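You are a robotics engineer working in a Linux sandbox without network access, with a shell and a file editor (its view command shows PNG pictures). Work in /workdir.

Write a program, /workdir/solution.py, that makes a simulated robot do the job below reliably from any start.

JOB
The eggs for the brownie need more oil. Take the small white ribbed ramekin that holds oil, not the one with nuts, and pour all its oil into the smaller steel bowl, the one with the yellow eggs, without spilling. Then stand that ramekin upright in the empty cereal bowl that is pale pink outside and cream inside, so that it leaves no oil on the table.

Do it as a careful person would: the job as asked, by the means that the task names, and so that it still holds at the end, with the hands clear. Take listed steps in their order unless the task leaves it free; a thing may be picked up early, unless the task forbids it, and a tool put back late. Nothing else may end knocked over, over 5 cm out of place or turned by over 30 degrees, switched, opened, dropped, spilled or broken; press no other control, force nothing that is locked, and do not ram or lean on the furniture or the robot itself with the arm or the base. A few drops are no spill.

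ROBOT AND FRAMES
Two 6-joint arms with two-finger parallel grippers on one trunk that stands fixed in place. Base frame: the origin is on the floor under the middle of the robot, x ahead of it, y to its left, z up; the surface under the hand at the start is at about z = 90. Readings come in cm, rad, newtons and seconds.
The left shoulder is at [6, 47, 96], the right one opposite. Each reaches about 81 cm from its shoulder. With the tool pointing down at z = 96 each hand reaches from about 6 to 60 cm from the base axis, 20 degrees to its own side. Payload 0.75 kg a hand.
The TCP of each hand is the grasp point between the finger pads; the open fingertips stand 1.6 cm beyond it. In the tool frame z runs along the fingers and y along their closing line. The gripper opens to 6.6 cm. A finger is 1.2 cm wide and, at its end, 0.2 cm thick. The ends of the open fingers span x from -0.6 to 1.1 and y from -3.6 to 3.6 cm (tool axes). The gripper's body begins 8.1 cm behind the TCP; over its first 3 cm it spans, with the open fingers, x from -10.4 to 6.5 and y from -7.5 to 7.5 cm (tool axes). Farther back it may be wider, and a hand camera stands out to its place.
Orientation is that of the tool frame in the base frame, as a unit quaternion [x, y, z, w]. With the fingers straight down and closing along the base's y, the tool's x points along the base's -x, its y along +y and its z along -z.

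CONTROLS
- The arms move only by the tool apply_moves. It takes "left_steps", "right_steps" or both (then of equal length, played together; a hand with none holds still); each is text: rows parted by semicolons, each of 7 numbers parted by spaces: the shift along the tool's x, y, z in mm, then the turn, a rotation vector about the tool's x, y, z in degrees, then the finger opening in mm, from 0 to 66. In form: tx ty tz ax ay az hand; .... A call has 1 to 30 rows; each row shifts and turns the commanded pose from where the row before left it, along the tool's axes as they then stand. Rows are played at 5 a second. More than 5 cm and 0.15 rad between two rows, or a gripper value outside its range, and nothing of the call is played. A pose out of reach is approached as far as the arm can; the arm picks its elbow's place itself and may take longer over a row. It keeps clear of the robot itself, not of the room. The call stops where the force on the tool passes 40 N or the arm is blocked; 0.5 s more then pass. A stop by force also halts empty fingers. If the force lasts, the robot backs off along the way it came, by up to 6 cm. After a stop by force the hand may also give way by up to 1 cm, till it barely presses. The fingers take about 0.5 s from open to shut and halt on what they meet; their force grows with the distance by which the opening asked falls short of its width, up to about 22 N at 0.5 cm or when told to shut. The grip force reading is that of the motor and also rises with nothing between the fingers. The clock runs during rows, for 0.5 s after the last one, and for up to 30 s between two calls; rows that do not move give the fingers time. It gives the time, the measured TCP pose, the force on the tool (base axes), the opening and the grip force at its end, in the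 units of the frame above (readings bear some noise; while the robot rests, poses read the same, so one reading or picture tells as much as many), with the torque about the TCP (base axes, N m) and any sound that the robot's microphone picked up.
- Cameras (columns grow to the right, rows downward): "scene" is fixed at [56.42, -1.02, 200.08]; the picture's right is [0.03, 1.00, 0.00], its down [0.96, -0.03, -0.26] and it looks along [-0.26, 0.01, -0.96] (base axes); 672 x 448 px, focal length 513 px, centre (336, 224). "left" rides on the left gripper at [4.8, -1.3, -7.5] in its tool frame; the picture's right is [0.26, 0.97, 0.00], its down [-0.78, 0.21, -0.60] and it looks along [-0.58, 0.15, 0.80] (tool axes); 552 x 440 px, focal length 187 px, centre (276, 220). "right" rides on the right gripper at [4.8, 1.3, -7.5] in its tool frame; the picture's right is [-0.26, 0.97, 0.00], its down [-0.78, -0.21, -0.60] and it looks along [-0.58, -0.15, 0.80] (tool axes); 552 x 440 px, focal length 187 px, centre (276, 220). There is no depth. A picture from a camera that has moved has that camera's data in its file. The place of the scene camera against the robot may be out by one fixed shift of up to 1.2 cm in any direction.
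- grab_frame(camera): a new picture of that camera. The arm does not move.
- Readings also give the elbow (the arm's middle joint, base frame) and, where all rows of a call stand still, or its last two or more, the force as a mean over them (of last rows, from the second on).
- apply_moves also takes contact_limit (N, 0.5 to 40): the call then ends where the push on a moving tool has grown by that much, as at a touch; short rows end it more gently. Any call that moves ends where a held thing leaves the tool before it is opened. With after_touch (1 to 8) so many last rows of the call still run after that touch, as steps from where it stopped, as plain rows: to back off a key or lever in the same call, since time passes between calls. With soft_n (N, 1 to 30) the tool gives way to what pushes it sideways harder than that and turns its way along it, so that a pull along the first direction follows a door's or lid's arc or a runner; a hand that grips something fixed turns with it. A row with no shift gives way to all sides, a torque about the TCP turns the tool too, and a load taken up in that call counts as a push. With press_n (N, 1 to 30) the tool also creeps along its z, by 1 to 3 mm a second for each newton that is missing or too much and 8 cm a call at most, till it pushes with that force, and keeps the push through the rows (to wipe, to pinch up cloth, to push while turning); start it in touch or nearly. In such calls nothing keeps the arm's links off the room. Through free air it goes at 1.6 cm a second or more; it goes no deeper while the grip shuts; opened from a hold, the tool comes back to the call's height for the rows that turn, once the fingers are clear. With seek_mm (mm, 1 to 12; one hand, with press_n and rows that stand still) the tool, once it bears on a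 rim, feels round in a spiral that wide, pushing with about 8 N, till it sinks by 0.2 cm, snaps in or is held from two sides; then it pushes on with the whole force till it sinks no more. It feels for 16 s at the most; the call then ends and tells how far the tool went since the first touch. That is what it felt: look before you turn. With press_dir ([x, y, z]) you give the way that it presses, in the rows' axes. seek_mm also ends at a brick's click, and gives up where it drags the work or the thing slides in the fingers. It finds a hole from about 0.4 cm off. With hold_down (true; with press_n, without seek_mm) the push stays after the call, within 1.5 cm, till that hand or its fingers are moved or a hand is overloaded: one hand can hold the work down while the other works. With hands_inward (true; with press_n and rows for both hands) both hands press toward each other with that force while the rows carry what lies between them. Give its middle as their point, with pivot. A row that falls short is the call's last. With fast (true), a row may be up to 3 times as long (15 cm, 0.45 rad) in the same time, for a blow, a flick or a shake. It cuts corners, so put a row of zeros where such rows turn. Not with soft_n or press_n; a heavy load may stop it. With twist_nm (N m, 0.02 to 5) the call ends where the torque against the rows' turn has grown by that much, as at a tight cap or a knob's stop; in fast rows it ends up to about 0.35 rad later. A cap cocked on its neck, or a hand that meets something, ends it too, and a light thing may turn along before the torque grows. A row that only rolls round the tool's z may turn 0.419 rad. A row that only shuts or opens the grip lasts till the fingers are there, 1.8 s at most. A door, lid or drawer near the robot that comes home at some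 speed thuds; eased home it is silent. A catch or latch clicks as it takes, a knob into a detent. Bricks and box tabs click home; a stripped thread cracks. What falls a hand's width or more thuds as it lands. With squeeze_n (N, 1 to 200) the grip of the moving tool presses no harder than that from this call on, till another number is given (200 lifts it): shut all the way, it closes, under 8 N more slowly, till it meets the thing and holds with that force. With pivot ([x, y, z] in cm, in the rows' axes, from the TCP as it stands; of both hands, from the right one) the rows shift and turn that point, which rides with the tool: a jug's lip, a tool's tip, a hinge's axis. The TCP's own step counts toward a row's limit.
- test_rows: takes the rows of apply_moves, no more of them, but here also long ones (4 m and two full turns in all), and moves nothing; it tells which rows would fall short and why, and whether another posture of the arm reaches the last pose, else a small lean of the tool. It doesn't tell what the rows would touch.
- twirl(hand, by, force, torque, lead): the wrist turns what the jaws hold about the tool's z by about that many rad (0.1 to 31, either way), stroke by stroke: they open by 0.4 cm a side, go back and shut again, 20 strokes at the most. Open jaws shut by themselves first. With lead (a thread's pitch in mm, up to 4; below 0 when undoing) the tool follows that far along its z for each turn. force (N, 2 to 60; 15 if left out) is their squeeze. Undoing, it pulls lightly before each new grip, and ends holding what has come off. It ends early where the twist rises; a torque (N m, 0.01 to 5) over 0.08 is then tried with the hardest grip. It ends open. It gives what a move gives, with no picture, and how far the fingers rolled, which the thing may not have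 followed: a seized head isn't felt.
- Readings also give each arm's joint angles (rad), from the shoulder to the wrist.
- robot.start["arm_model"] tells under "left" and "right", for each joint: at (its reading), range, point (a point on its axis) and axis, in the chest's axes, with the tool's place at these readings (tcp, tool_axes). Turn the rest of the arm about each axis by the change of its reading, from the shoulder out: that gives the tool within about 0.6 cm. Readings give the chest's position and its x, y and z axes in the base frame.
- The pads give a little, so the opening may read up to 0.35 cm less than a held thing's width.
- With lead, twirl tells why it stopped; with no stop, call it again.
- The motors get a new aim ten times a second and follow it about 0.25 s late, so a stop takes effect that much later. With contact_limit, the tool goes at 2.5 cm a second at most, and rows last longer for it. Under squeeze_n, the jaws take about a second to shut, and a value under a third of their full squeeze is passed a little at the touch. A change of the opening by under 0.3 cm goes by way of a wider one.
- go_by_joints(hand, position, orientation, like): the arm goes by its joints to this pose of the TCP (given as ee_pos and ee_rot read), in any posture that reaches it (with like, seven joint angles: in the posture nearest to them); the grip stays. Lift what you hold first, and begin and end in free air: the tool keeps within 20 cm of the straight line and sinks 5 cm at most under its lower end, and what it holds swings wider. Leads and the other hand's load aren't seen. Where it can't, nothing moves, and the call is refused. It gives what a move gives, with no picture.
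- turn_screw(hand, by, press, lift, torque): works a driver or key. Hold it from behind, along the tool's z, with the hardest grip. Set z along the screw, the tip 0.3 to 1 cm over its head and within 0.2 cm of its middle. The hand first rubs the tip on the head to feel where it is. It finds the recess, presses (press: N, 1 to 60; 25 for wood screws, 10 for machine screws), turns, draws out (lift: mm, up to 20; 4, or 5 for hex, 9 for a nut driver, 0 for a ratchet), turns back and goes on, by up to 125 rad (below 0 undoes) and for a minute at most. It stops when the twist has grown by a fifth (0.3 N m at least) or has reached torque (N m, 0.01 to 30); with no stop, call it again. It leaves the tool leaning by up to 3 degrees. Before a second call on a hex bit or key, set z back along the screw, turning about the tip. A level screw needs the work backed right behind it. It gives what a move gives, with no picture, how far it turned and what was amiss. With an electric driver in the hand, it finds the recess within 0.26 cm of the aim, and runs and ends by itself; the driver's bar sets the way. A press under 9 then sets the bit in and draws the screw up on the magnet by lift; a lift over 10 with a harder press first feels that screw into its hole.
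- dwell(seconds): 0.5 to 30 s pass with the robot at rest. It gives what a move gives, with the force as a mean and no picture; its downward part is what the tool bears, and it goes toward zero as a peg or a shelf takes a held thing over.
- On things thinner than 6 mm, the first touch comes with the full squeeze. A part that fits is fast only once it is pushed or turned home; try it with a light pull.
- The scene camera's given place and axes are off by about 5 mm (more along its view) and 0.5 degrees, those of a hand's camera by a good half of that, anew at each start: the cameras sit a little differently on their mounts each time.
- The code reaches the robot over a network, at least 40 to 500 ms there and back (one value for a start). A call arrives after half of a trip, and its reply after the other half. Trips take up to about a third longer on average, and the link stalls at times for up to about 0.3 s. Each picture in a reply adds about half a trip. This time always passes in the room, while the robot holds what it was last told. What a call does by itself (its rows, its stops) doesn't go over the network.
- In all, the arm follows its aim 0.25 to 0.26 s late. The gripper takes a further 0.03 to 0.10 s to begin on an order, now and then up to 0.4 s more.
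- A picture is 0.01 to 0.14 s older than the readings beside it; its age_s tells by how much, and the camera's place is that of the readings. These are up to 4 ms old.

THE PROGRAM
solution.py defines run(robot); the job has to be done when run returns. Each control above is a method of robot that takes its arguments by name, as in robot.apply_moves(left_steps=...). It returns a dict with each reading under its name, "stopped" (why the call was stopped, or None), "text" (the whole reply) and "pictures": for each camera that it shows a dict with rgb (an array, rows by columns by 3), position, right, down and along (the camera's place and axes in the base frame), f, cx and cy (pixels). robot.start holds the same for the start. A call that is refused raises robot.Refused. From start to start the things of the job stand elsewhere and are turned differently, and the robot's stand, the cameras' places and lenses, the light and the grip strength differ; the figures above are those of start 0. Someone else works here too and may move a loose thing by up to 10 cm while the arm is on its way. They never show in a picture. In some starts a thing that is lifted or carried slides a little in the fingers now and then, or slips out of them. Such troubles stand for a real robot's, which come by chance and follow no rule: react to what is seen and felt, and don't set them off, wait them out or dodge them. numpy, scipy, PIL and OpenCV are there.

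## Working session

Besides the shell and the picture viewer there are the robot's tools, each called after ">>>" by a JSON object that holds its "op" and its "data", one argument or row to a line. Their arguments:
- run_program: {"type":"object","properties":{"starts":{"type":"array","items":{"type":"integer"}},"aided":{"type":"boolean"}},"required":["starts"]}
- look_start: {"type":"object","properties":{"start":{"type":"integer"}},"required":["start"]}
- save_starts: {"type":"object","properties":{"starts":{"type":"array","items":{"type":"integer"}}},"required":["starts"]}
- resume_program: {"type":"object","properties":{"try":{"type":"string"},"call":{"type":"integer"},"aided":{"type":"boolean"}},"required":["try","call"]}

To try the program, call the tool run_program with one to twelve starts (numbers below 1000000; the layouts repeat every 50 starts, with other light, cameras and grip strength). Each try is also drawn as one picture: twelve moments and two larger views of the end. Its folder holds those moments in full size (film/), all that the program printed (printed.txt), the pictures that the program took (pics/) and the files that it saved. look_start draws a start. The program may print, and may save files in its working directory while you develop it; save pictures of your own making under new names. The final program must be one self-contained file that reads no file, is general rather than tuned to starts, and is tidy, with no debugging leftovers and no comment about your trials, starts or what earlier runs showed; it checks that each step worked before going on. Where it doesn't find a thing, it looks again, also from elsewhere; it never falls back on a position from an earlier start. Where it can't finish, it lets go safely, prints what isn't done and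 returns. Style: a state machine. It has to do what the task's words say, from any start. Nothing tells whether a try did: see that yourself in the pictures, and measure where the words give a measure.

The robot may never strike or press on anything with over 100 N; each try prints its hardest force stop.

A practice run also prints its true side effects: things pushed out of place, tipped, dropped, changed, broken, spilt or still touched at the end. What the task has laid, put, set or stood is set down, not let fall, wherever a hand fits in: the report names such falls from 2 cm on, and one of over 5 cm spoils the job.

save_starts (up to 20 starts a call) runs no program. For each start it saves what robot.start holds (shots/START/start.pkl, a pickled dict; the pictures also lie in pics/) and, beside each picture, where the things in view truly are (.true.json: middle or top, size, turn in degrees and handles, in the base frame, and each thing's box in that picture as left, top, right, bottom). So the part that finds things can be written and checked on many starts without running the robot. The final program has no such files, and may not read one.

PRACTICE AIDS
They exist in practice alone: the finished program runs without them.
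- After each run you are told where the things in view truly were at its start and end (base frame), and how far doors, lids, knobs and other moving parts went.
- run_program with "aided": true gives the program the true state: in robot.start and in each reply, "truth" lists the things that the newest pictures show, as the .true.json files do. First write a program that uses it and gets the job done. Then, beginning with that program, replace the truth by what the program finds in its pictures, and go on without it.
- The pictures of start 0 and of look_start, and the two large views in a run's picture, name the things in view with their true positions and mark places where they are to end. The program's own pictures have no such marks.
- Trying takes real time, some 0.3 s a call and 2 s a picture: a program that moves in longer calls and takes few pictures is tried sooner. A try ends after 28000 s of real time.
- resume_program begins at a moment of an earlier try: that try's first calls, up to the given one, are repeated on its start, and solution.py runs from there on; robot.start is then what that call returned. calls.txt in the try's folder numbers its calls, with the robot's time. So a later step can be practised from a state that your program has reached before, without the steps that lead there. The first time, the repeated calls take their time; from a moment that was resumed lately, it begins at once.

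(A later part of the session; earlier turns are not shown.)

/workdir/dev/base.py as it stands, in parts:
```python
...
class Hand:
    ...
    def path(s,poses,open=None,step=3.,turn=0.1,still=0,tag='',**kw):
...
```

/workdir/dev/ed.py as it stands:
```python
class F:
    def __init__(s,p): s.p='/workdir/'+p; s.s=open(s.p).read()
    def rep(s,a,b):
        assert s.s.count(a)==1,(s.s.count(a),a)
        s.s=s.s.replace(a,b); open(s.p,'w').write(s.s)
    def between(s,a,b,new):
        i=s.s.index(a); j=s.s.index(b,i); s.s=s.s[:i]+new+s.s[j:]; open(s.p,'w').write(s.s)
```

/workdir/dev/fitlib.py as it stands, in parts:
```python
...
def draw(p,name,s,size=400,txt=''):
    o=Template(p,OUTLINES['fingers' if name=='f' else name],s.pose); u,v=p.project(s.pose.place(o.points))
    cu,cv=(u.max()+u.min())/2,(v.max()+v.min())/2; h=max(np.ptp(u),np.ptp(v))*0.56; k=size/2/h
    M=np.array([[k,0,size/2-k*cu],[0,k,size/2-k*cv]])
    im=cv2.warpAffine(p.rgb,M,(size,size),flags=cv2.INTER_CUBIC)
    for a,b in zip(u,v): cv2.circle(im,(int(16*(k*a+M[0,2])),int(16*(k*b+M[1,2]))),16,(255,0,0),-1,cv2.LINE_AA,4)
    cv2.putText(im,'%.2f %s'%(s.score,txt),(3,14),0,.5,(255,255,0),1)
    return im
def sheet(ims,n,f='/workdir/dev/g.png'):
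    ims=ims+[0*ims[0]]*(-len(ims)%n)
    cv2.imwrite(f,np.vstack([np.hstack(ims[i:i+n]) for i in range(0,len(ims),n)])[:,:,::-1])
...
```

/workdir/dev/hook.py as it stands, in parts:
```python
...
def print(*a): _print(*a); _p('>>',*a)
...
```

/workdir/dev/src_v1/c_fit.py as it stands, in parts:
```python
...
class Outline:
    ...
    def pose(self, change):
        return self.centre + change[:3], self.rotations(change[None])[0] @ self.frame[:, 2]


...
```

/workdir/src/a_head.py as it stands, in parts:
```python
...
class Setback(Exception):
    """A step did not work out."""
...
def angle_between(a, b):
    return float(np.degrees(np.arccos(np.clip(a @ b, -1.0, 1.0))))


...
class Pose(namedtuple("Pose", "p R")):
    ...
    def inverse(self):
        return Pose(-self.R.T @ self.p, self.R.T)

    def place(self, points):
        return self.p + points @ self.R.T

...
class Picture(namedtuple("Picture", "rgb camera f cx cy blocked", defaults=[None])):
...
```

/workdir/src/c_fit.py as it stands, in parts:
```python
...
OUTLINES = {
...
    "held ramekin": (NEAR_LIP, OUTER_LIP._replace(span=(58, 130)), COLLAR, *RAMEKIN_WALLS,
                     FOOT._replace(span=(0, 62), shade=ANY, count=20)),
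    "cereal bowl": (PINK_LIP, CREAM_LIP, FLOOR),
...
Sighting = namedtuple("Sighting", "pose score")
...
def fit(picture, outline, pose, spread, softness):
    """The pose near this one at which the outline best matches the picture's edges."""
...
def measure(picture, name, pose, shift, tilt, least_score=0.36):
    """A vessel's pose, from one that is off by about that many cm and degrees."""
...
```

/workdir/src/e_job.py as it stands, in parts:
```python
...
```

View /workdir/dev/g.png

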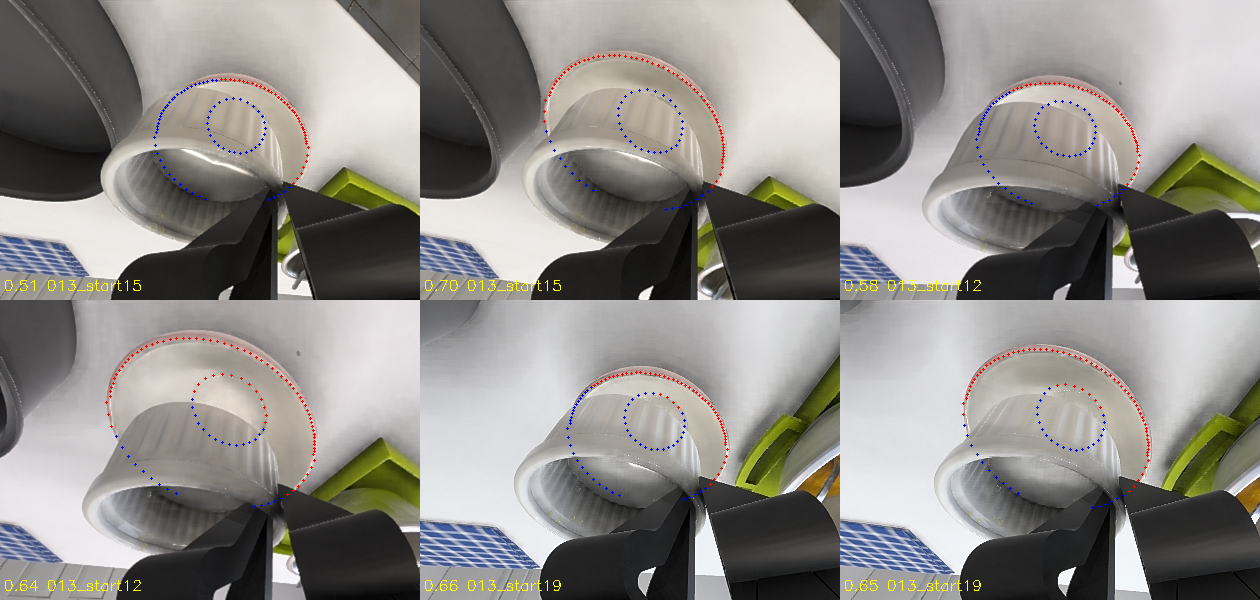

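```bash
cd /workdir && cp -r src dev/src_v4 && python3 - <<'E'
import sys; sys.path.insert(0,'dev')
from ed import F
f=F('src/c_fit.py')
f.between('def measure(','class Eyes','''def measure(picture, name, pose, shift, tilt, least_score=0.4):
    """A vessel's pose, from one that is off by about that many cm and degrees."""
    spread = np.array([shift, shift, shift, tilt, tilt, 0.01])
    best = Sighting(None, least_score)
    for wider in (1.0, 1.6, 2.4):
        seen = fit(picture, OUTLINES[name], pose, wider * spread, softness=0.01)
        if (seen.score > best.score and np.linalg.norm(seen.pose.p - pose.p) < 4.5 * shift
                and angle_between(seen.pose.axis, pose.axis) < 4 * tilt):
            best = seen
        if best.score > 0.53:
            break
    if best.pose is None:
        raise Setback(f"the hand camera does not show the {name} where it should be")
    return best.pose


''')
E
cd dev; python3 - <<'E'
from fitlib import *
import time
def load(run):
    out=[]
    for k,a,s in pickle.load(open(f'/workdir/runs/{run}/log.pkl','rb')):
        if k in('apply_moves','dwell'): T=Pose(np.array(s['right_ee_pos']),Rotation.from_quat(s['right_ee_rot']).as_matrix())
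        if k=='fit' and a[1]=='held ramekin': out.append((Picture(a[0][0],Pose(*a[0][1]),*a[0][2:5]),T))
    return out
ims=[]
for run,i in (('013_start12',1),('013_start15',-1),('013_start15',-2),('013_start19',-1),('013_start15',-3),('013_start15',-4)):
    p,T=load(run)[i]; P=T@PINCH.inverse()
    for w in (1,1.6,2.4):
        t=time.process_time(); s=fit(p,OUTLINES['held ramekin'],P,w*np.array([.6,.6,.6,6,6,.01]),0.01)
        print(run,i,w,'%.2f'%s.score,s.pose.inverse().place(T.p),np.degrees(P.R.T@s.pose.axis)[:2].round(1),'%.1fs'%(time.process_time()-t))
    ims.append(draw(p,'held ramekin',s,300))
sheet(ims[:2],2)
E
```

```text
013_start12 1 1 0.62 [0.05 4.42 1.59] [ 1.1 -3.3] 1.2s
013_start12 1 1.6 0.44 [-2.09  5.11 -2.21] [  0.8 -12.6] 0.9s
013_start12 1 2.4 0.50 [-2.04  6.16 -1.27] [12.2 -3.8] 1.0s
013_start15 -1 1 0.54 [-0.32  4.27  0.52] [-11.1  -5.6] 0.9s
013_start15 -1 1.6 0.54 [-0.33  4.28  0.52] [-11.1  -5.6] 0.9s
013_start15 -1 2.4 0.42 [-2.38  4.22 -1.15] [13.8 -4.1] 1.1s
013_start15 -2 1 0.58 [0.06 4.15 0.69] [-15.9  -3.3] 0.9s
013_start15 -2 1.6 0.58 [0.07 4.15 0.69] [-16.   -3.3] 1.2s
013_start15 -2 2.4 0.52 [-0.65  4.29  1.05] [-9.  -4.7] 0.9s
013_start19 -1 1 0.42 [ 0.27  2.15 -0.04] [7.1 1.6] 1.0s
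013_start19 -1 1.6 0.55 [ 0.13  4.16 -0.16] [-17.2  -2.3] 0.9s
013_start19 -1 2.4 0.42 [ 0.27  2.15 -0.04] [7.1 1.6] 1.0s
013_start15 -3 1 0.66 [ 0.18  4.09 -0.46] [-15.6  -2.9] 1.2s
013_start15 -3 1.6 0.66 [ 0.18  4.09 -0.46] [-15.6  -2.9] 1.0s
013_start15 -3 2.4 0.66 [ 0.18  4.09 -0.46] [-15.6  -2.9] 1.2s
013_start15 -4 1 0.67 [ 0.19  4.15 -0.63] [-8.7  0.8] 1.0s
013_start15 -4 1.6 0.67 [ 0.18  4.15 -0.63] [-8.7  0.8] 1.2s
013_start15 -4 2.4 0.67 [ 0.19  4.15 -0.63] [-8.7  0.8] 0.9s
```

```bash
cd /workdir && cat mk.sh && wc -l src/*.py && cat src/e_job.py
```

```text
#!/bin/bash
cd /workdir; cat src/[a-y]*.py > solution.py; [ "$1" = dev ] && cat dev/hook.py $2 >> solution.py; python3 -m py_compile solution.py
  103 src/a_head.py
   95 src/b_find.py
  176 src/c_fit.py
  163 src/d_arm.py
  341 src/e_job.py
  878 total
# ---------------------------------------------------------------- the job

RAMEKIN = VESSELS["full ramekin"]
# The tool in the ramekin's frame while it pinches the wall.
PINCH = Pose(np.array([0.3, 4.15, -0.55]), turn([0, 1, 0], -35.0) @ FINGERS_DOWN)
# The parts of the hand that hang lowest, in the tool frame: fingertips, knuckles and camera.
LOW_PARTS = np.array([[x, side * y, z] for side in (-1, 1)
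                      for x, y, z in ((0.5, 1.6, 1.6), (2.5, 6.5, -5.5), (7.0, 3.5, -8.0))])
# The end of the fingers' rail that swings lowest in a pour.
RAIL_END = np.array([[x, -7.5, z] for x in (-2.0, 2.0) for z in (-8.0, -10.0)])
RAMEKIN_BODY = np.array([RAMEKIN.radius * heading(angle) - depth * UP
                         for angle in range(0, 360, 15) for depth in (0.0, RAMEKIN.height)])
WIDE_OPEN = 6.6
TRAVEL_Z = TABLE_Z + 17.0
MAX_SETBACKS = 10


class Pour:
    """The tool's path for a pour. The wrist keeps its distance, so that the elbow stays still."""

    TILTS = (0.0, 20.0, 40.0, 60.0, 80.0, 100.0, 122.0)
    FIRST_FLOW = 2
    # At each tilt: the spout's height over the bowl's rim, how far short of the bowl's middle
    # it is, and its bearing on the ramekin's rim.
    HEIGHTS = (8.5, 7.5, 5.8, 4.5, 4.0, 4.0, 4.5)
    SHORT_BY = (3.0, 3.0, 3.0, 1.5, 1.0, 1.0, 1.0)
    SPOUTS = (-147.0, -147.0, -147.0, -126.0, -106.0, -90.0, -75.0)

    def __init__(self, arm, bowl, hold):
        self.arm, self.bowl, self.hold = arm, bowl, hold
        yaws = np.arange(15.0, -45.0, -1.0)
        needs = np.array([[arm.stretch(self.ideal(tilt, yaw)) for yaw in yaws]
                          for tilt in self.TILTS])
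        first = needs[:self.FIRST_FLOW] = needs[self.FIRST_FLOW]
        self.stretch = min(np.clip(arm.span - 3.5, first.min(), first[0]), arm.span - 0.8)
        self.yaws = yaws[np.argmin(np.maximum(needs, self.stretch), axis=1)]
        spouts = np.array([(self.at(tilt) @ hold.inverse()).place(RAMEKIN.radius * self.spout(tilt))
                           for tilt in self.TILTS[self.FIRST_FLOW:]])
        self.reaches = flat_distance(spouts, bowl).max() < 0.7 * VESSELS["egg bowl"].radius

    def spout(self, tilt):
        return heading(np.interp(tilt, self.TILTS, self.SPOUTS))

    def ideal(self, tilt, yaw):
        height, short_by = (np.interp(tilt, self.TILTS, row) for row in (self.HEIGHTS, self.SHORT_BY))
        bearing, spout = self.arm.bearing(self.bowl), self.spout(tilt)
        R = turn(UP, bearing + yaw) @ turn(np.cross(UP, spout), tilt)
        place = standing(self.bowl, bearing).place([-short_by, 1.0, height])
        tool = Pose(place - RAMEKIN.radius * R @ spout, R) @ self.hold
        return tool.shifted(max(self.bowl[2] + 3.0 - tool.place(RAIL_END)[:, 2].min(), 0.0) * UP)

    def at(self, tilt):
        yaw = np.interp(tilt, self.TILTS, self.yaws)
        return self.arm.at_stretch(self.ideal(tilt, yaw), self.stretch)

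    def between(self, begin, end):
        return [self.at(tilt) for tilt in np.linspace(begin, end, int(abs(end - begin) / 4) + 2)[1:]]


class Job:
    """A state machine: each state does one step, checks it, and returns the next state."""

    def __init__(self, robot):
        self.robot = robot
        self.arm, self.idle_arm = Arm(robot, "right"), Arm(robot, "left")
        self.eyes = Eyes(robot, self.arm)
        self.places = {}            # where each vessel was last seen from above
        self.offset = np.zeros(3)   # from such a place to where the arm's readings have it
        self.stand = None           # where the ramekin was picked up
        self.hold = None            # the tool in the ramekin's frame, while it is held
        self.seat = None            # where the ramekin is to stand in the cereal bowl
        self.emptied = self.seated = False
        self.setbacks = 0

    def run(self):
        state = self.survey
        while state:
            try:
                state = state()
            except (Setback, self.robot.Refused) as trouble:
                print(f"{state.__name__}: {trouble}")
                self.setbacks += 1
                state = self.recover if self.setbacks < MAX_SETBACKS + 4 else None
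        if not self.emptied:
            print("Not done: the oil has not all been poured into the egg bowl.")
        if not self.seated:
            print("Not done: the ramekin was not seen standing upright in the cereal bowl.")

    # ------------------------------------------------------------ states

    def survey(self):
        """Find the vessels with the scene camera or, failing that, with the hand camera."""
        self.idle_arm.park()
        self.arm.park()
        self.arm.grip(WIDE_OPEN)
        needed = {self.ramekin_name} | (set() if self.emptied else {"egg bowl", "cereal bowl"})
        others = {name for name in VESSELS if "ramekin" not in name}
        found = {}
        for picture in self.overviews():
            for name in (needed | others) - set(found):
                centre = find(picture, name, self.places.get(name))
                if centre is not None:
                    self.places[name] = found[name] = centre
            if needed <= set(found):
                return self.approach
        raise Setback(f"no camera shows the {' or the '.join(sorted(needed - set(found)))}")

    def approach(self):
        """Come down over the ramekin in two stages, measuring it at each."""
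        centre = self.places[self.ramekin_name]
        bearing = self.clear_bearing(centre)
        ramekin = standing(centre, bearing)
        self.travel((ramekin @ PINCH).shifted(8.0 * UP - 3.0 * heading(bearing)), speed=12.0)
        ramekin = self.sight_ramekin(ramekin, bearing, 1.2)
        self.arm.settle((ramekin @ PINCH).shifted(4.5 * UP), 0.5)
        self.stand = self.sight_ramekin(ramekin, bearing, 0.5)
        self.offset = np.clip(self.stand.p - centre, -1.8, 1.8)
        return self.grasp

    def grasp(self):
        pinch = self.stand @ PINCH
        self.arm.grip(1.6 if self.emptied else 3.0)
        self.arm.settle(pinch.shifted(3.2 * UP), 0.4)
        if flat_distance(self.arm.pose.p, pinch.p) > 0.7:
            raise Setback("the fingers did not get over the ramekin's wall")
        self.arm.move(pinch.shifted(0.3 * UP), speed=3.0, learn=False)
        if self.arm.miss(pinch) > 1.3:
            raise Setback("the fingers did not get astride the ramekin's wall")
        self.arm.settle(pinch, 0.25)
        self.arm.grip(0.0, steps=3)
        self.hold, self.arm.loaded = PINCH, True
        self.check_hold(self.eyes.hand())
        return self.lift

    def lift(self):
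        self.arm.move(self.arm.pose.shifted(2.5 * UP), speed=3.0)
        self.check_hold(self.eyes.hand())
        self.rise()
        return self.aim if self.emptied else self.carry

    def carry(self):
        """Bring the ramekin to the egg bowl, and make sure that the bowl is still there."""
        plan = self.checked_plan()
        self.travel(plan.at(0.0))
        if flat_distance(self.relocate("egg bowl"), plan.bowl) > 1.5:
            raise Setback("the egg bowl has been moved")
        return self.pour

    def pour(self):
        """Tip the ramekin slowly, stopping short of the flow to see how it sits in the fingers."""
        plan = self.plan_pour()
        self.arm.move(plan.at(0.0), *plan.between(0.0, 20.0), speed=6.0, spin=15.0)
        for tilt in (80.0, Pour.TILTS[-1]):
            plan = self.checked_plan()
            self.arm.move(*plan.between(self.tilt, tilt), speed=6.0, spin=10.0)
        return self.drain

    def drain(self):
        """Hold the ramekin mouth down till no more oil shows in it."""
        for _ in range(4):
            self.arm.read(self.robot.dwell(seconds=5.0))
            picture = self.eyes.hand()
            self.check_hold(picture)
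            if mouth_colours(picture, self.held, RAMEKIN.radius)["yellow"] < 0.02 and self.tilt > 105:
                self.emptied = True
                return self.level
        raise Setback("the ramekin has not run empty")

    def level(self):
        self.arm.move(*self.plan_pour().between(self.tilt, 0.0), speed=8.0, spin=25.0)
        self.check_hold(self.eyes.hand())
        return self.resume()

    def aim(self):
        """Hover over the cereal bowl, and measure it and the ramekin in the same pictures."""
        centre = self.relocate("cereal bowl")
        bearing = self.clear_bearing(centre)
        bowl = standing(centre, bearing)
        self.travel((bowl @ self.hold).shifted(9.0 * UP - 3.0 * heading(bearing)))
        bowl = self.sight_bowl(bowl, bearing, 1.2)
        self.arm.settle((bowl @ self.hold).shifted(6.5 * bowl.axis - 1.2 * heading(bearing)), 0.4)
        bowl = self.sight_bowl(bowl, bearing, 0.5)
        self.seat = bowl.shifted(0.15 * bowl.axis)
        return self.set_down

    def set_down(self):
        self.lower_to(self.seat)
        if self.arm.miss(self.seat @ self.hold) > 0.8:
            raise Setback("the ramekin did not get down to its seat")
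        self.let_go()
        return self.verify

    def verify(self):
        ramekin = measure(self.eyes.hand(), "empty ramekin", self.seat, 0.6, 5.0)
        if angle_between(ramekin.axis, self.seat.axis) > 10 or abs(ramekin.p[2] - self.seat.p[2]) > 1:
            raise Setback("the ramekin stands askew")
        self.seated = True
        return self.withdraw

    def withdraw(self):
        self.rise()
        self.arm.park()

    def put_back(self):
        """Stand the ramekin where it was picked up, to take it anew or to give up."""
        self.travel((self.stand @ self.hold).shifted(7.0 * UP))
        self.lower_to(self.stand)
        self.let_go()
        return self.recover

    def recover(self):
        """Get clear of the vessels, and take the job up from what the hand now holds."""
        if self.hold is None or not self.pinches():
            self.let_go()
        elif self.tilt > 15 and flat_distance(self.held.p, self.places["egg bowl"]) < 13:
            return self.level
        self.rise()
        return self.resume()

    def resume(self):
        spent = self.setbacks >= MAX_SETBACKS
        if self.hold is None:
            return self.withdraw if spent or self.seated else self.survey
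        if spent or not (self.emptied or self.hold_is_sound()):
            return self.put_back
        return self.aim if self.emptied else self.carry

    # ------------------------------------------------------------ what the states share

    @property
    def ramekin_name(self):
        return "empty ramekin" if self.emptied else "full ramekin"

    @property
    def held(self):
        return self.arm.pose @ self.hold.inverse()

    @property
    def tilt(self):
        return angle_between(self.held.axis, UP)

    def pinches(self):
        return 0.15 < self.arm.width < 1.5

    def hold_is_sound(self):
        shift, spin = PINCH.step_to(self.hold)
        return (np.linalg.norm(shift) < 1.5 and np.degrees(np.linalg.norm(spin)) < 20
                and self.plan_pour().reaches)

    def check_hold(self, picture):
        """Feel that the ramekin is between the fingers, and see how it sits there."""
        if not self.pinches():
            raise Setback("the fingers do not hold the ramekin")
        self.hold = measure(picture, "held ramekin", self.held, 0.5, 6.0).inverse() @ self.arm.pose

    def sight_ramekin(self, ramekin, bearing, shift):
        last_seen = self.places[self.ramekin_name]
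        centre = find(self.eyes.scene(), self.ramekin_name, last_seen)
        if centre is not None and flat_distance(centre, last_seen) > 1.0:
            raise Setback("the ramekin has been moved")
        ramekin = measure(self.eyes.hand(), self.ramekin_name, ramekin, shift, 3.5)
        return standing(ramekin.p, bearing, ramekin.axis)

    def sight_bowl(self, bowl, bearing, shift):
        picture = self.eyes.hand()
        self.check_hold(picture)
        picture = picture.behind(self.held.place(RAMEKIN_BODY))
        bowl = measure(picture, "cereal bowl", bowl, shift, 3.5, least_score=0.47)
        return standing(bowl.p, bearing, bowl.axis)

    def overviews(self):
        yield self.eyes.scene()
        yield self.eyes.scene()
        for bearing in (20.0, 35.0, 50.0, 65.0):
            place = self.arm.shoulder + 48.0 * heading(bearing) + 20.0 * UP
            self.arm.move(Pose(place, turn(UP, bearing) @ turn([0, 1, 0], -20.0) @ FINGERS_DOWN))
            yield self.eyes.hand()

    def relocate(self, name):
        """Where a bowl stands now. If the arm hides it, carry the ramekin aside and look again."""
        centre = find(self.eyes.scene(), name, self.places[name])
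        if centre is None:
            aside = np.r_[self.arm.shoulder[:2] + [34.0, 0.0], TRAVEL_Z + 2.0]
            self.travel(standing(aside, 0.0) @ self.hold)
            centre = find(self.eyes.scene(), name, self.places[name])
        if centre is None:
            raise Setback(f"the scene camera does not show the {name}")
        self.places[name] = centre
        return centre + self.offset

    def clear_bearing(self, centre):
        """A bearing from which the hand can pinch a ramekin there without touching a neighbour."""
        for aside in (0.0, -15.0, 15.0, -30.0, 30.0, -45.0, 45.0):
            bearing = self.arm.bearing(centre) + aside
            parts = (standing(centre, bearing) @ PINCH).place(LOW_PARTS)
            if all(np.all((flat_distance(parts, place) > VESSELS[name].radius + 1.0)
                          | (parts[:, 2] > place[2] + 1.0))
                   for name, place in self.places.items()
                   if "ramekin" not in name
                   and not (name == "cereal bowl" and flat_distance(centre, place) < 4.0)):
                return bearing
        raise Setback("there is no room for the hand")

    def plan_pour(self):
        return Pour(self.arm, self.places["egg bowl"] + self.offset, self.hold)

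    def checked_plan(self):
        self.check_hold(self.eyes.hand())
        plan = self.plan_pour()
        if not plan.reaches and self.tilt < Pour.TILTS[Pour.FIRST_FLOW]:
            raise Setback("held like this, the ramekin does not reach over the egg bowl")
        return plan

    def rise(self):
        if self.arm.pose.p[2] < TRAVEL_Z - 2.0:
            self.arm.move(self.arm.raised(self.arm.pose, TRAVEL_Z), speed=6.0)

    def travel(self, goal, speed=7.0):
        """Go to the pose at a height where a held ramekin clears everything on the table."""
        self.rise()
        if self.hold is not None:
            self.arm.bend()
        self.arm.move(self.arm.raised(goal, TRAVEL_Z), goal, speed=speed)

    def lower_to(self, seat):
        goal = seat @ self.hold
        self.arm.move(goal.shifted(3.0 * seat.axis), speed=4.0)
        self.arm.settle(goal.shifted(1.2 * seat.axis), 0.25)
        self.arm.move(goal, speed=2.0, learn=False)

    def let_go(self):
        """Open the fingers only a little, as there may be no more room, and draw them off upward."""
        if self.arm.opening < 1.0:
            self.arm.grip(self.arm.width + 0.5)
        self.hold, self.arm.loaded = None, False
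        if self.arm.pose.p[2] < TABLE_Z + 9.0:
            self.arm.move(self.arm.pose.shifted(5.5 * UP), speed=3.0, learn=False)


def run(robot):
    Job(robot).run()
```

```bash
cd /workdir && cat src/a_head.py src/c_fit.py
```

```text
"""Pour the ramekin of oil into the egg bowl, then stand the ramekin in the cereal bowl.

The ramekin is wider than the gripper opens, so the right hand pinches its wall, with the
fingers leaning away from the shoulder for reach. The scene camera finds the vessels; the hand
camera then measures them against the fingers. Lengths are in cm, in the base frame. A vessel's
frame has its origin in the middle of the rim and its z along the vessel's axis.
"""
from collections import namedtuple

import cv2
import numpy as np
from scipy.spatial.transform import Rotation

UP = np.array([0.0, 0.0, 1.0])
FINGERS_DOWN = np.diag([-1.0, 1.0, -1.0])
TABLE_Z = 90.0


class Setback(Exception):
    """A step did not work out."""


# ---------------------------------------------------------------- geometry

def unit(v):
    return v / np.maximum(np.linalg.norm(v, axis=-1, keepdims=True), 1e-9)


def turn(axis, degrees):
    return Rotation.from_rotvec(np.radians(degrees) * np.asarray(axis, float)).as_matrix()


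def heading(degrees):
    return np.array([np.cos(np.radians(degrees)), np.sin(np.radians(degrees)), 0.0])


def azimuth(v):
    return np.degrees(np.arctan2(v[1], v[0]))


def angle_between(a, b):
    return float(np.degrees(np.arccos(np.clip(a @ b, -1.0, 1.0))))


def flat_distance(a, b):
    return np.linalg.norm((a - b)[..., :2], axis=-1)


class Pose(namedtuple("Pose", "p R")):
    @property
    def axis(self):
        return self.R[:, 2]

    def __matmul__(self, other):
        return Pose(self.p + self.R @ other.p, self.R @ other.R)

    def inverse(self):
        return Pose(-self.R.T @ self.p, self.R.T)

    def place(self, points):
        return self.p + points @ self.R.T

    def shifted(self, by):
        return Pose(self.p + by, self.R)

    def step_to(self, other):
        """Shift and rotation vector, in this pose's axes, that lead to the other pose."""
        step = self.inverse() @ other
        return step.p, Rotation.from_matrix(step.R).as_rotvec()

    def toward(self, other, share):
        shift, spin = self.step_to(other)
        return self @ Pose(share * shift, Rotation.from_rotvec(share * spin).as_matrix())


def standing(centre, bearing, axis=UP):
    """The frame of a vessel with this axis, turned so that its x points along the bearing."""
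    return Pose(centre, turn(unit(np.cross(UP, axis)), angle_between(UP, axis)) @ turn(UP, bearing))


class Picture(namedtuple("Picture", "rgb camera f cx cy blocked", defaults=[None])):
    def behind(self, points):
        """The same picture, less the part that a thing with these corners blocks."""
        blocked = np.zeros(self.rgb.shape[:2], np.uint8)
        cv2.fillConvexPoly(blocked, cv2.convexHull(self.project(points).T.astype(np.int32)), 1)
        return self._replace(blocked=cv2.dilate(blocked, np.ones((9, 9))))

    def shows(self, points):
        clear = np.ones(self.rgb.shape[:2], np.uint8) if self.blocked is None else 1 - self.blocked
        return sample(clear, *self.project(points[None]))[0] > 0

    def project(self, points):
        """Pixel of each point; points behind the camera land far outside the picture."""
        right, down, depth = np.moveaxis(self.camera.inverse().place(points), -1, 0)
        scale = self.f / np.maximum(depth, 0.5)
        return np.where(depth > 0.5, [self.cx + scale * right, self.cy + scale * down], -1e3)


def sample(image, u, v, border=cv2.BORDER_CONSTANT):
    return cv2.remap(image, u.astype(np.float32), v.astype(np.float32), cv2.INTER_LINEAR,
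                     borderMode=border)


# ---------------------------------------------------------------- measuring with the hand camera

# The shade of an edge tells how its inner side differs from its outer side.
LESS_RED, LIGHTER, ANY, DARKER = -2, -1, 0, 1
SHADES, DIRECTIONS = 5, 12


class Arc(namedtuple("Arc", "radius height rounding span shade count")):
    """A level edge of a vessel. Its span counts in degrees either way from the point nearest the
    eye; a rounded edge shows that much toward the middle."""

    def points(self, eye):
        half = np.linspace(*self.span, 2 * self.count + 1)[1::2]
        for angle in azimuth(eye) + np.r_[-half, half]:
            point, along = self.radius * heading(angle) + self.height * UP, heading(angle + 90)
            yield point + self.rounding * unit(np.cross(eye - point, along)), along, self.shade


class Wall(namedtuple("Wall", "radius top bottom count")):
    """The two upright edges that a round wall shows to the eye."""

    def points(self, eye):
        aside = np.degrees(np.arccos(min(self.radius / np.hypot(*eye[:2]), 1.0)))
        for angle in (azimuth(eye) - aside, azimuth(eye) + aside):
            for height in np.linspace(self.top, self.bottom, self.count):
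                yield self.radius * heading(angle) + height * UP, UP, ANY


class FingerEdge(namedtuple("FingerEdge", "begin end")):
    """A straight edge of the open finger on the tool's +y side, and its twin on the other."""

    def points(self, eye):
        ends = np.array(self)
        for begin, end in (ends, ends[::-1] * [1, -1, 1]):
            for point in np.linspace(begin, end, 12)[1:-1]:
                yield point, unit(end - begin), DARKER


NEAR_LIP = Arc(4.22, -0.28, 0.28, (0, 50), DARKER, 16)
FAR_LIP = Arc(4.15, -0.05, 0.10, (60, 180), DARKER, 10)
OUTER_LIP = Arc(4.28, -0.17, -0.17, (62, 180), ANY, 16)
COLLAR = Arc(4.41, -0.91, 0.0, (0, 45), ANY, 10)
FOOT = Arc(4.32, -4.56, 0.0, (0, 55), LIGHTER, 14)
OIL = Arc(4.01, -3.23, 0.0, (100, 180), DARKER, 12)
RAMEKIN_WALLS = (Wall(4.47, -0.3, -0.75, 6), Wall(4.33, -1.4, -4.2, 10))
PINK_LIP = Arc(6.55, -0.06, 0.0, (0, 70), LESS_RED, 28)
CREAM_LIP = Arc(6.55, -0.15, -0.15, (70, 150), ANY, 12)
FLOOR = Arc(3.07, -5.32, 0.0, (0, 180), ANY, 14)
OUTLINES = {
    "full ramekin": (NEAR_LIP, FAR_LIP, OUTER_LIP, COLLAR, *RAMEKIN_WALLS, FOOT, OIL),
    "empty ramekin": (NEAR_LIP, FAR_LIP, OUTER_LIP, COLLAR, *RAMEKIN_WALLS, FOOT),
    "held ramekin": (NEAR_LIP, OUTER_LIP._replace(span=(58, 130)), COLLAR, *RAMEKIN_WALLS,
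                     FOOT._replace(span=(0, 62), shade=ANY, count=20)),
    "cereal bowl": (PINK_LIP, CREAM_LIP, FLOOR),
    "fingers": (FingerEdge((1.51, 4.91, -1.64), (0.91, 3.30, 1.60)),
                FingerEdge((0.91, 3.30, 1.60), (-0.11, 3.30, 1.60)),
                FingerEdge((-0.11, 3.30, 1.60), (-2.38, 3.93, -4.73)),
                FingerEdge((1.17, 3.96, -4.45), (1.86, 4.04, -5.18)),
                FingerEdge((1.88, 4.13, -5.52), (1.03, 4.10, -5.54)),
                FingerEdge((-1.86, 4.08, -6.02), (-1.86, 4.08, -6.47))),
}
Sighting = namedtuple("Sighting", "pose score")


def edge_maps(rgb, softness):
    """Maps of the sharp edges, one for each direction and shade, stacked top to bottom."""
    channels = contrast_channels(rgb)
    v, u = np.mgrid[-6:7, -6:7]
    maps = []
    for angle in np.arange(DIRECTIONS) * np.pi / DIRECTIONS:
        along, across = u * np.cos(angle) + v * np.sin(angle), v * np.cos(angle) - u * np.sin(angle)
        slope = across * np.exp(-0.5 * ((across / 0.9) ** 2 + (along / 2.5) ** 2))
        flanks = np.exp(-0.5 * ((np.abs(across) - 3.0) ** 2 + along ** 2))
        rise = cv2.filter2D(channels, -1, slope / np.sum(slope * across))
        lighter, redder, edge = rise[..., 0], rise[..., 1], np.linalg.norm(rise, axis=2)
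        edge -= 0.8 * cv2.filter2D(edge, -1, flanks / flanks.sum())
        maps += [redder, edge * (lighter < 0), edge, edge * (lighter > 0), -redder]
    maps = np.maximum(np.vstack(maps), 0.0)
    return maps / (maps + softness)


class Template:
    """An outline laid into a picture at some pose, to be tried at small changes of that pose."""

    def __init__(self, picture, outline, pose):
        self.picture, self.pose = picture, pose
        eye = pose.inverse().place(picture.camera.p)
        marks = [mark for edge in outline for mark in edge.points(eye)]
        self.points, along, shades = (np.array(column) for column in zip(*marks))
        here, ahead = (picture.project(pose.place(self.points + by * along)) for by in (0.0, 0.05))
        sector = np.round(azimuth(ahead - here) * DIRECTIONS / 180)
        reverse, direction = np.divmod(sector, DIRECTIONS)
        self.layers = SHADES * direction + SHADES // 2 + np.where(reverse % 2, -shades, shades)
        shown = picture.shows(pose.place(self.points))
        self.weights = shown / max(shown.sum(), 0.5 * len(shown))

    def scores(self, maps, changes):
        """How well the picture bears out each change (a shift in cm and a turn in degrees)."""
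        points = self.points @ turn(changes[:, 3:], 1.0).transpose(0, 2, 1) + changes[:, None, :3]
        u, v = self.picture.project(self.pose.place(points))
        rows = len(self.picture.rgb)
        return (sample(maps, u, v + self.layers * rows) * (v > 0) * (v < rows - 1)) @ self.weights

    def changed(self, change):
        return self.pose @ Pose(change[:3], turn(change[3:], 1.0))


def fit(picture, outline, pose, spread, softness):
    """The pose near this one at which the outline best matches the picture's edges."""
    sharp = edge_maps(picture.rgb, softness)
    coarse, medium, fine = (cv2.GaussianBlur(cv2.dilate(sharp, np.ones((size, size))), (0, 0), blur)
                            for size, blur in ((5, 2.5), (3, 1.4), (1, 1.0)))
    random = np.random.default_rng(0)
    template = Template(picture, outline, pose)

    def best_of(changes, maps, count):
        rating = template.scores(maps, changes) - 0.001 * np.sum((changes / spread) ** 2, axis=1)
        return changes[np.argsort(-rating)[:count]]

    def climb(maps, change, scatter, rounds=8):
        cover = np.diag(np.minimum(scatter * np.repeat([1, 8], 3), spread) ** 2)
        for _ in range(rounds):
            best = best_of(random.multivariate_normal(change, cover, 160), maps, 16)
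            cover = 0.2 * cover + 0.8 * (best - change).T @ (best - change) / len(best)
            change = best.mean(axis=0)
        return change

    seeds = best_of(random.normal(size=(12000, 6)) * spread, coarse, 12)
    peaks = np.array([climb(fine, climb(medium, seed, 0.3), 0.12) for seed in seeds])
    template = Template(picture, outline, template.changed(best_of(peaks, fine, 1)[0]))
    change = climb(fine, np.zeros(6), 0.1, rounds=12)
    return Sighting(template.changed(change), float(template.scores(sharp, change[None])[0]))


def measure(picture, name, pose, shift, tilt, least_score=0.4):
    """A vessel's pose, from one that is off by about that many cm and degrees."""
    spread = np.array([shift, shift, shift, tilt, tilt, 0.01])
    best = Sighting(None, least_score)
    for wider in (1.0, 1.6, 2.4):
        seen = fit(picture, OUTLINES[name], pose, wider * spread, softness=0.01)
        if (seen.score > best.score and np.linalg.norm(seen.pose.p - pose.p) < 4.5 * shift
                and angle_between(seen.pose.axis, pose.axis) < 4 * tilt):
            best = seen
        if best.score > 0.53:
            break
    if best.pose is None:
        raise Setback(f"the hand camera does not show the {name} where it should be")
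    return best.pose


class Eyes:
    """Takes pictures, and finds from the open fingers how the hand camera sits on its mount."""

    def __init__(self, robot, arm):
        self.robot, self.arm = robot, arm
        self.mount = None

    def grab(self, camera):
        frame = self.robot.grab_frame(camera=camera)["pictures"][camera]
        axes = np.array([frame["right"], frame["down"], frame["along"]]).T
        pose = Pose(np.array(frame["position"]), Rotation.from_matrix(axes).as_matrix())
        return Picture(frame["rgb"], pose, frame["f"], frame["cx"], frame["cy"])

    def scene(self):
        return self.grab("scene")

    def hand(self):
        picture, tool = self.grab(self.arm.side), self.arm.pose
        if self.mount is None:
            fingers = fit(picture, OUTLINES["fingers"], tool, np.full(6, 0.45), softness=0.04)
            if fingers.score < 0.5:
                raise Setback("the hand camera does not show the open fingers")
            self.mount = picture.camera.inverse() @ tool @ fingers.pose.inverse() @ picture.camera
        return picture._replace(camera=picture.camera @ self.mount)
```

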